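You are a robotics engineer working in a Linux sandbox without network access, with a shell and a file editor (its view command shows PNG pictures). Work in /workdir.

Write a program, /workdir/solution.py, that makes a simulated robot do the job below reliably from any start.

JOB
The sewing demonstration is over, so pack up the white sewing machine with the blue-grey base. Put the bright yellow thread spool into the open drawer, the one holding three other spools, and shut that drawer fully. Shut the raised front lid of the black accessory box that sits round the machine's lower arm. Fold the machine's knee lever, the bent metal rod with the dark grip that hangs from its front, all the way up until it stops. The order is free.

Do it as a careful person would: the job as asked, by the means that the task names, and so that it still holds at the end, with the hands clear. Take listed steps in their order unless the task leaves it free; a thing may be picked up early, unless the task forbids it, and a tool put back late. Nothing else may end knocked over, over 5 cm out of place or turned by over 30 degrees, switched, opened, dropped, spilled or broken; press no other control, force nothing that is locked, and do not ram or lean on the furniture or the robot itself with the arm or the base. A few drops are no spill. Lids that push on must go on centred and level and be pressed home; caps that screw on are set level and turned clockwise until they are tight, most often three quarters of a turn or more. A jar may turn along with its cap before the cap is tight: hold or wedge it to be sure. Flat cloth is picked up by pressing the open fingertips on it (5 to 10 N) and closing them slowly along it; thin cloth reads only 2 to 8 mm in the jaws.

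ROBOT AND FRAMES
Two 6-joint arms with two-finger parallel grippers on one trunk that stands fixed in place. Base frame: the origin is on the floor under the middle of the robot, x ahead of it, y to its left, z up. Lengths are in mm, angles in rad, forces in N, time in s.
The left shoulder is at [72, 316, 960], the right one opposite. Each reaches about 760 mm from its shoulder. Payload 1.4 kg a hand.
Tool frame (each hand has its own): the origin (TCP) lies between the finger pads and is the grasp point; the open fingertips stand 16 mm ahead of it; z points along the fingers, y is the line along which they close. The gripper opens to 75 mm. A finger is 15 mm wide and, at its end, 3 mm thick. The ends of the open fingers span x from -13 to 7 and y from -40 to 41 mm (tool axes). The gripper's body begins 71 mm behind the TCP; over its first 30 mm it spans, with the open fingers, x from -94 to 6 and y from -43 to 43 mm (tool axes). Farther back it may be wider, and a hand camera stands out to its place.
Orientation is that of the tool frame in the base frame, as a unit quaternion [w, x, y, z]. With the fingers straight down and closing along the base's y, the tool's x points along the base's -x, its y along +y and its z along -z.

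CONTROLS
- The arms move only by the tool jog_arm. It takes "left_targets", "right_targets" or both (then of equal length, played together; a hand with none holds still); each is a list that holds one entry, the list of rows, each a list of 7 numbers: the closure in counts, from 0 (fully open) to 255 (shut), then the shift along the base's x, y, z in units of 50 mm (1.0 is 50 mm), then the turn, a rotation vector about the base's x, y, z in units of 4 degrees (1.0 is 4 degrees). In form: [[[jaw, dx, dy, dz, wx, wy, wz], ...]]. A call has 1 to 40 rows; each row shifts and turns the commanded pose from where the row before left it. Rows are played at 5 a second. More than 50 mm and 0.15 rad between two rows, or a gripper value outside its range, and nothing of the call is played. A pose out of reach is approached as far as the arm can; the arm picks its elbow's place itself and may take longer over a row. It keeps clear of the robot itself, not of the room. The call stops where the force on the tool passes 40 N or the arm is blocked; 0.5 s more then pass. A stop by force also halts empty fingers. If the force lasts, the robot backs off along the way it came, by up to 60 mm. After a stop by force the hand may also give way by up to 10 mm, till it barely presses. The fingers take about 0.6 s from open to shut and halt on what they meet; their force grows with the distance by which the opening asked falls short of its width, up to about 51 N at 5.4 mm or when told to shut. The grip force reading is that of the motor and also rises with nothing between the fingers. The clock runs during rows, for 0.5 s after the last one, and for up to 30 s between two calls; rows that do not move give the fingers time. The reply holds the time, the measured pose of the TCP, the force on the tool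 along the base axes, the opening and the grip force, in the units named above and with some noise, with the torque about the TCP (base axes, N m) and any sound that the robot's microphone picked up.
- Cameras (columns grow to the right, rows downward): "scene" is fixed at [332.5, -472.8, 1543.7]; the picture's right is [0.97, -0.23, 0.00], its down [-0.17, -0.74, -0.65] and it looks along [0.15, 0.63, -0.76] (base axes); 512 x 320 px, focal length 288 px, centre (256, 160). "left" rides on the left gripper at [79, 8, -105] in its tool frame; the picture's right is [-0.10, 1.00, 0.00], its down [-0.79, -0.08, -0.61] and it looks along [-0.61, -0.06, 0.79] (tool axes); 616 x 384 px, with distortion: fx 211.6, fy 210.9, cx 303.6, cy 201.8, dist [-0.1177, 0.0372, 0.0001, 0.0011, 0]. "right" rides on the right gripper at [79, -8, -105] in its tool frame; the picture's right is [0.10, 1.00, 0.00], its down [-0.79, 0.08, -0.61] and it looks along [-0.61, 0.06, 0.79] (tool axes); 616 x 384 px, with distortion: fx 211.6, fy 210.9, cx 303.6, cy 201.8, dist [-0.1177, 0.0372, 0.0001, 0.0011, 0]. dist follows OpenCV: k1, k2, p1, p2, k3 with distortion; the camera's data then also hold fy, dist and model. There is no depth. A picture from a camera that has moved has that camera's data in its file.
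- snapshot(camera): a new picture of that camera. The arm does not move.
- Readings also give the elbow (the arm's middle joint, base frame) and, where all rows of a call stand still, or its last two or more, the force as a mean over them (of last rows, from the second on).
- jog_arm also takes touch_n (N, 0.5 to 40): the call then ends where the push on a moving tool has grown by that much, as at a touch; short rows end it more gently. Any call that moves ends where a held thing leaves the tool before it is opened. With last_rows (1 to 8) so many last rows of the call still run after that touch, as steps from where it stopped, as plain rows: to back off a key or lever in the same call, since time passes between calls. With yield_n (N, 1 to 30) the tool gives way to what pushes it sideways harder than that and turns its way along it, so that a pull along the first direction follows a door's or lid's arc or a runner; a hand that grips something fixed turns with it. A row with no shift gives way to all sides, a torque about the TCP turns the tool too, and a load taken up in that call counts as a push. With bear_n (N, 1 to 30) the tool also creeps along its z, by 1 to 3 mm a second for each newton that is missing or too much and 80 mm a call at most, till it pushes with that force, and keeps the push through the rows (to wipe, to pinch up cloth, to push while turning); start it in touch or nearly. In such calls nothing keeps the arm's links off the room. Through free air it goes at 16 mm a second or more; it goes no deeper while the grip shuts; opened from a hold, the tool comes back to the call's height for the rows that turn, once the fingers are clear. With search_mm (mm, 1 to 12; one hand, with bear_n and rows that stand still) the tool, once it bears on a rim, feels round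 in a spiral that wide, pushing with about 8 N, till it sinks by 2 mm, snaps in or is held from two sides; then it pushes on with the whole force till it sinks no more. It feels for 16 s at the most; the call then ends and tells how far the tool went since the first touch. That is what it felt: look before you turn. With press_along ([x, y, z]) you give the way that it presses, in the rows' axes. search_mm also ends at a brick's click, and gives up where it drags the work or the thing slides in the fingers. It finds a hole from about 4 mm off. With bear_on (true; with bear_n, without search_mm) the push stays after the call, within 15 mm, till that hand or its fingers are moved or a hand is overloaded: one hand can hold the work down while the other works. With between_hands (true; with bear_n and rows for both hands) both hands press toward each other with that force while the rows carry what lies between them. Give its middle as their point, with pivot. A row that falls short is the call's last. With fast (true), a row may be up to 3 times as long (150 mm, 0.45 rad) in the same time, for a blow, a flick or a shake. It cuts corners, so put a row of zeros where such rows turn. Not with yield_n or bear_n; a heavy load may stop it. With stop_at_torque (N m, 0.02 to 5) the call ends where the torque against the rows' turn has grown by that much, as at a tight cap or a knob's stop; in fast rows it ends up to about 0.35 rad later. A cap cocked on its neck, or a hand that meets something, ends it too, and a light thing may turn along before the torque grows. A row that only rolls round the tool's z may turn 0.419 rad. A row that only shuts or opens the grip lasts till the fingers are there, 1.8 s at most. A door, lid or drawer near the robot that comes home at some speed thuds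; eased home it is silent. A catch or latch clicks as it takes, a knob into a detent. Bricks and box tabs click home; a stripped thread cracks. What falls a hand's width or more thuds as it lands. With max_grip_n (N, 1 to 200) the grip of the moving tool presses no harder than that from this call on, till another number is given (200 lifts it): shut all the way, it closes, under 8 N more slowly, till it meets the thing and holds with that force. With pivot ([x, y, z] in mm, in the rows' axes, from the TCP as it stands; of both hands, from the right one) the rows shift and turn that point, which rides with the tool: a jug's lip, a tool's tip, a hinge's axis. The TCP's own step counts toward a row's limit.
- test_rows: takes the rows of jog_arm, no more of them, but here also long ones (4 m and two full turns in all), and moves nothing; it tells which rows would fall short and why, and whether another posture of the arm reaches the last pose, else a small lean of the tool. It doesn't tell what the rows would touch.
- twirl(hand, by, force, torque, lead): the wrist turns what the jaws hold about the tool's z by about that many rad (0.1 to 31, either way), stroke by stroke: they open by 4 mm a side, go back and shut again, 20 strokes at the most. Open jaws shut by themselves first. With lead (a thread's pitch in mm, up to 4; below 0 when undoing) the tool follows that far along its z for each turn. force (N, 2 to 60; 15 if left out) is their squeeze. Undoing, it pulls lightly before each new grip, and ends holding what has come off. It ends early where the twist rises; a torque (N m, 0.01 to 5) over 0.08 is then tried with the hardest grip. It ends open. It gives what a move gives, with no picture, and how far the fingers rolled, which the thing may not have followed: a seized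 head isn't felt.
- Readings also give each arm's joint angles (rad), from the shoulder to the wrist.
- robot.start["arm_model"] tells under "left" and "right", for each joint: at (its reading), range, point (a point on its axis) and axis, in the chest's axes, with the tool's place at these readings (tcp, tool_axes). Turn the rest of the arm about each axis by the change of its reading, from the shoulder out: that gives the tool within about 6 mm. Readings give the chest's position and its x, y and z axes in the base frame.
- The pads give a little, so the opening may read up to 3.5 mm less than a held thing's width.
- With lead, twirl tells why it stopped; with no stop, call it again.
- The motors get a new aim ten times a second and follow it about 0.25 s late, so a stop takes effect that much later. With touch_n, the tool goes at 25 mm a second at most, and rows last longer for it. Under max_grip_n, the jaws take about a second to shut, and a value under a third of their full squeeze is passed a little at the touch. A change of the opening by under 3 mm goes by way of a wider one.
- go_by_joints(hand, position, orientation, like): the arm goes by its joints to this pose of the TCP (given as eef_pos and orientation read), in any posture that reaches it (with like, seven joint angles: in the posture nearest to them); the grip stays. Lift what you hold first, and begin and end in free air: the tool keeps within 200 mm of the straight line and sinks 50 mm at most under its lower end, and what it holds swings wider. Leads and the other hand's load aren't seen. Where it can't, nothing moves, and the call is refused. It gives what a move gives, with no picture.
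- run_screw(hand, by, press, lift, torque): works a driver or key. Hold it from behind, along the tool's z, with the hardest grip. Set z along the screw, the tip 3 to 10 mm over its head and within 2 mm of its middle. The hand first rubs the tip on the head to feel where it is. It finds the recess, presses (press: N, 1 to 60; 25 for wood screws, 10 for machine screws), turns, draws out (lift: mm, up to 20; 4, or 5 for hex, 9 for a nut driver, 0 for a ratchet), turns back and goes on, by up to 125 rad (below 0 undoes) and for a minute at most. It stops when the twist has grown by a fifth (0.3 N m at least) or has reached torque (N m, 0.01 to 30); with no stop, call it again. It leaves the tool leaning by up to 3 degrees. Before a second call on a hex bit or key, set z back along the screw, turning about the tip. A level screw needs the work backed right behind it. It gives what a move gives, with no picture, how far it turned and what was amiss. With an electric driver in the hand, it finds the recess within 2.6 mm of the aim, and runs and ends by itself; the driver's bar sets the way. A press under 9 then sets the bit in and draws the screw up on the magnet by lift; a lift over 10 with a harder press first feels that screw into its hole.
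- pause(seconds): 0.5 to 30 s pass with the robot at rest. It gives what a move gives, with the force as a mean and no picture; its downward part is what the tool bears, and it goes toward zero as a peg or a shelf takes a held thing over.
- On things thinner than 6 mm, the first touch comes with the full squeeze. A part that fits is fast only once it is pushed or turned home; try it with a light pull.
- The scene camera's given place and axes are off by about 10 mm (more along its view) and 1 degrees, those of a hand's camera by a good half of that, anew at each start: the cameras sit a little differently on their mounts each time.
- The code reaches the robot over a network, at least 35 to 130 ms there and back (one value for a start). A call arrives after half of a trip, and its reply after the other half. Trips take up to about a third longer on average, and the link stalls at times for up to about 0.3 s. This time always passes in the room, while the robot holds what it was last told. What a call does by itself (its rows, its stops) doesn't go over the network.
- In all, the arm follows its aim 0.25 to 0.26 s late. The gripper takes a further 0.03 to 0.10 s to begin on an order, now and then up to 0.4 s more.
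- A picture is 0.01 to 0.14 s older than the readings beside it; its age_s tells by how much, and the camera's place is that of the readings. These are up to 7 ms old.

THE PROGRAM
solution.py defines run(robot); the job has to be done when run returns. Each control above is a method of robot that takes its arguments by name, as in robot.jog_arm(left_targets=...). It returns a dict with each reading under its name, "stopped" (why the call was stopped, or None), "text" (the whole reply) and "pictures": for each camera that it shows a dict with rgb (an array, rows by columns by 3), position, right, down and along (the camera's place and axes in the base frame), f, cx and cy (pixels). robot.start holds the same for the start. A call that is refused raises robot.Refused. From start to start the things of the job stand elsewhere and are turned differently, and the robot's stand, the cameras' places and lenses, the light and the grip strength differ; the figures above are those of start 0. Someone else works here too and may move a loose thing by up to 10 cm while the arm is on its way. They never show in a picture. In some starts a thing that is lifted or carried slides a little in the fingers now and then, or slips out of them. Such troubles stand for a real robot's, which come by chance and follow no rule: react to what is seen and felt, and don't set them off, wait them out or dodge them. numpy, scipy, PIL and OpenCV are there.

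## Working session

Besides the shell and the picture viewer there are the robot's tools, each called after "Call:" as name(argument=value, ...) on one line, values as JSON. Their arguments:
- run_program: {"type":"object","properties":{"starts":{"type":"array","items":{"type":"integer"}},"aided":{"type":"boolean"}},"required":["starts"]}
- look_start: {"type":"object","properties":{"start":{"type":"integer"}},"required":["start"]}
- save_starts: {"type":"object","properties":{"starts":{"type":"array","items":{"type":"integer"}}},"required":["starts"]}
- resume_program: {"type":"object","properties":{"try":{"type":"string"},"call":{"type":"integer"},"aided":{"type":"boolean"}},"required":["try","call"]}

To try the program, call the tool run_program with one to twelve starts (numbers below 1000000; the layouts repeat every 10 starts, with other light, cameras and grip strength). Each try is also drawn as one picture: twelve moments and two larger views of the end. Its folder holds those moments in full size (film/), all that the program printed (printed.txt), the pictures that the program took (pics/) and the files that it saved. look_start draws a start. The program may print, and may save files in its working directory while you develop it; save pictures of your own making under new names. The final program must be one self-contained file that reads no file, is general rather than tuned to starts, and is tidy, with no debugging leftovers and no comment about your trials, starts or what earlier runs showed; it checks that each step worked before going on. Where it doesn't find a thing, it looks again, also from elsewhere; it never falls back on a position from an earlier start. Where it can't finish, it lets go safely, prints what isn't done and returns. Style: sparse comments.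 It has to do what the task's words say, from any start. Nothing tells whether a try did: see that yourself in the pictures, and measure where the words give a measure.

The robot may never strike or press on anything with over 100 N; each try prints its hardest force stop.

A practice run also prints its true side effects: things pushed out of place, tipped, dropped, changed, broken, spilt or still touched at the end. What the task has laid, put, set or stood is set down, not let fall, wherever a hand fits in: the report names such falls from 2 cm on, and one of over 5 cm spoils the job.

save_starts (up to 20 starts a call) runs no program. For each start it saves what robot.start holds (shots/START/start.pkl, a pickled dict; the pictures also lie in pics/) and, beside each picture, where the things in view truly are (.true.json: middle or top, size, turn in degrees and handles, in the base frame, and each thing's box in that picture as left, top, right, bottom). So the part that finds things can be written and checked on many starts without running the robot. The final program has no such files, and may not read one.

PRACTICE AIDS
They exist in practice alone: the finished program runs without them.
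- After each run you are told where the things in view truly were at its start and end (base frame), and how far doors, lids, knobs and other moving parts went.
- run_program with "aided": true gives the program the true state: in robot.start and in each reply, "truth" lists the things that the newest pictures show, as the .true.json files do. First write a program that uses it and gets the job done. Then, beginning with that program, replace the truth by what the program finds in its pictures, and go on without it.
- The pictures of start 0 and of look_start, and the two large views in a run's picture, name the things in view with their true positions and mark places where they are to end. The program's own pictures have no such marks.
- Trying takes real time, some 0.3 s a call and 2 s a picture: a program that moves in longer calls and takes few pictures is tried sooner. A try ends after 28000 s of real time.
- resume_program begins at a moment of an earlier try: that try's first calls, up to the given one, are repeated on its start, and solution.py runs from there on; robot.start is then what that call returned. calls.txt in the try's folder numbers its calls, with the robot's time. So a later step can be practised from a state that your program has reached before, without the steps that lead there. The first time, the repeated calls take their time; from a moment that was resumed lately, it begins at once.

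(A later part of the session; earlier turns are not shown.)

View /workdir/v/extra.png

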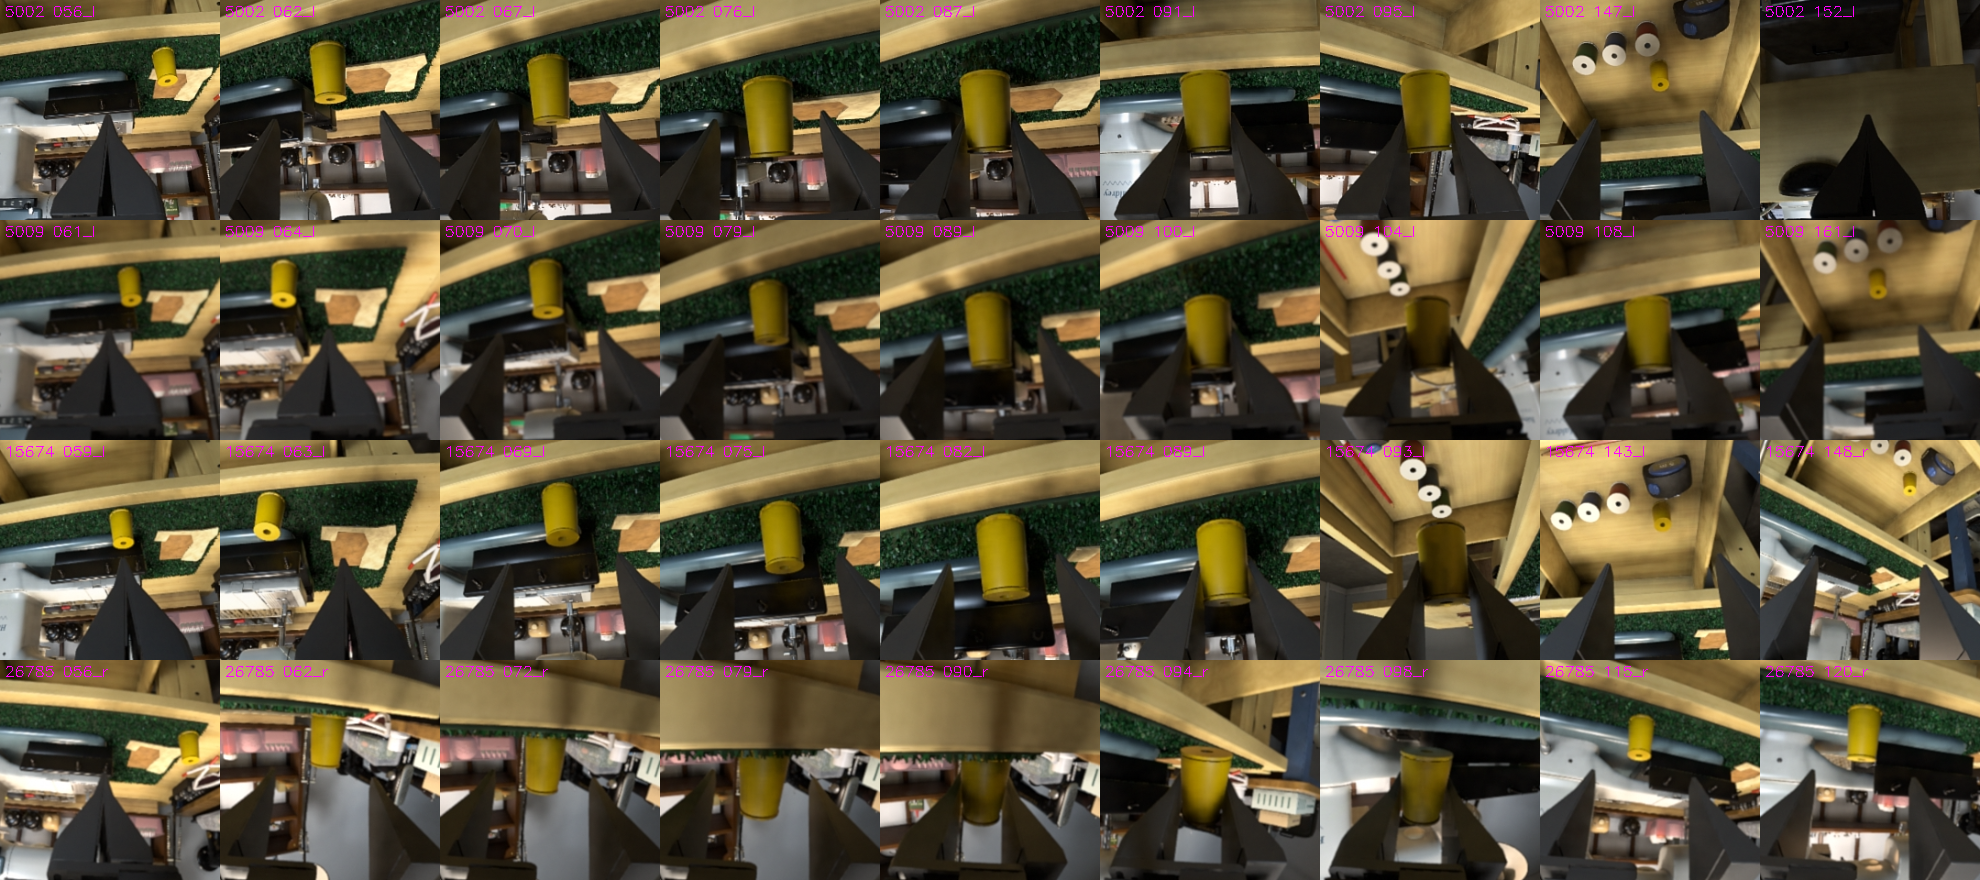

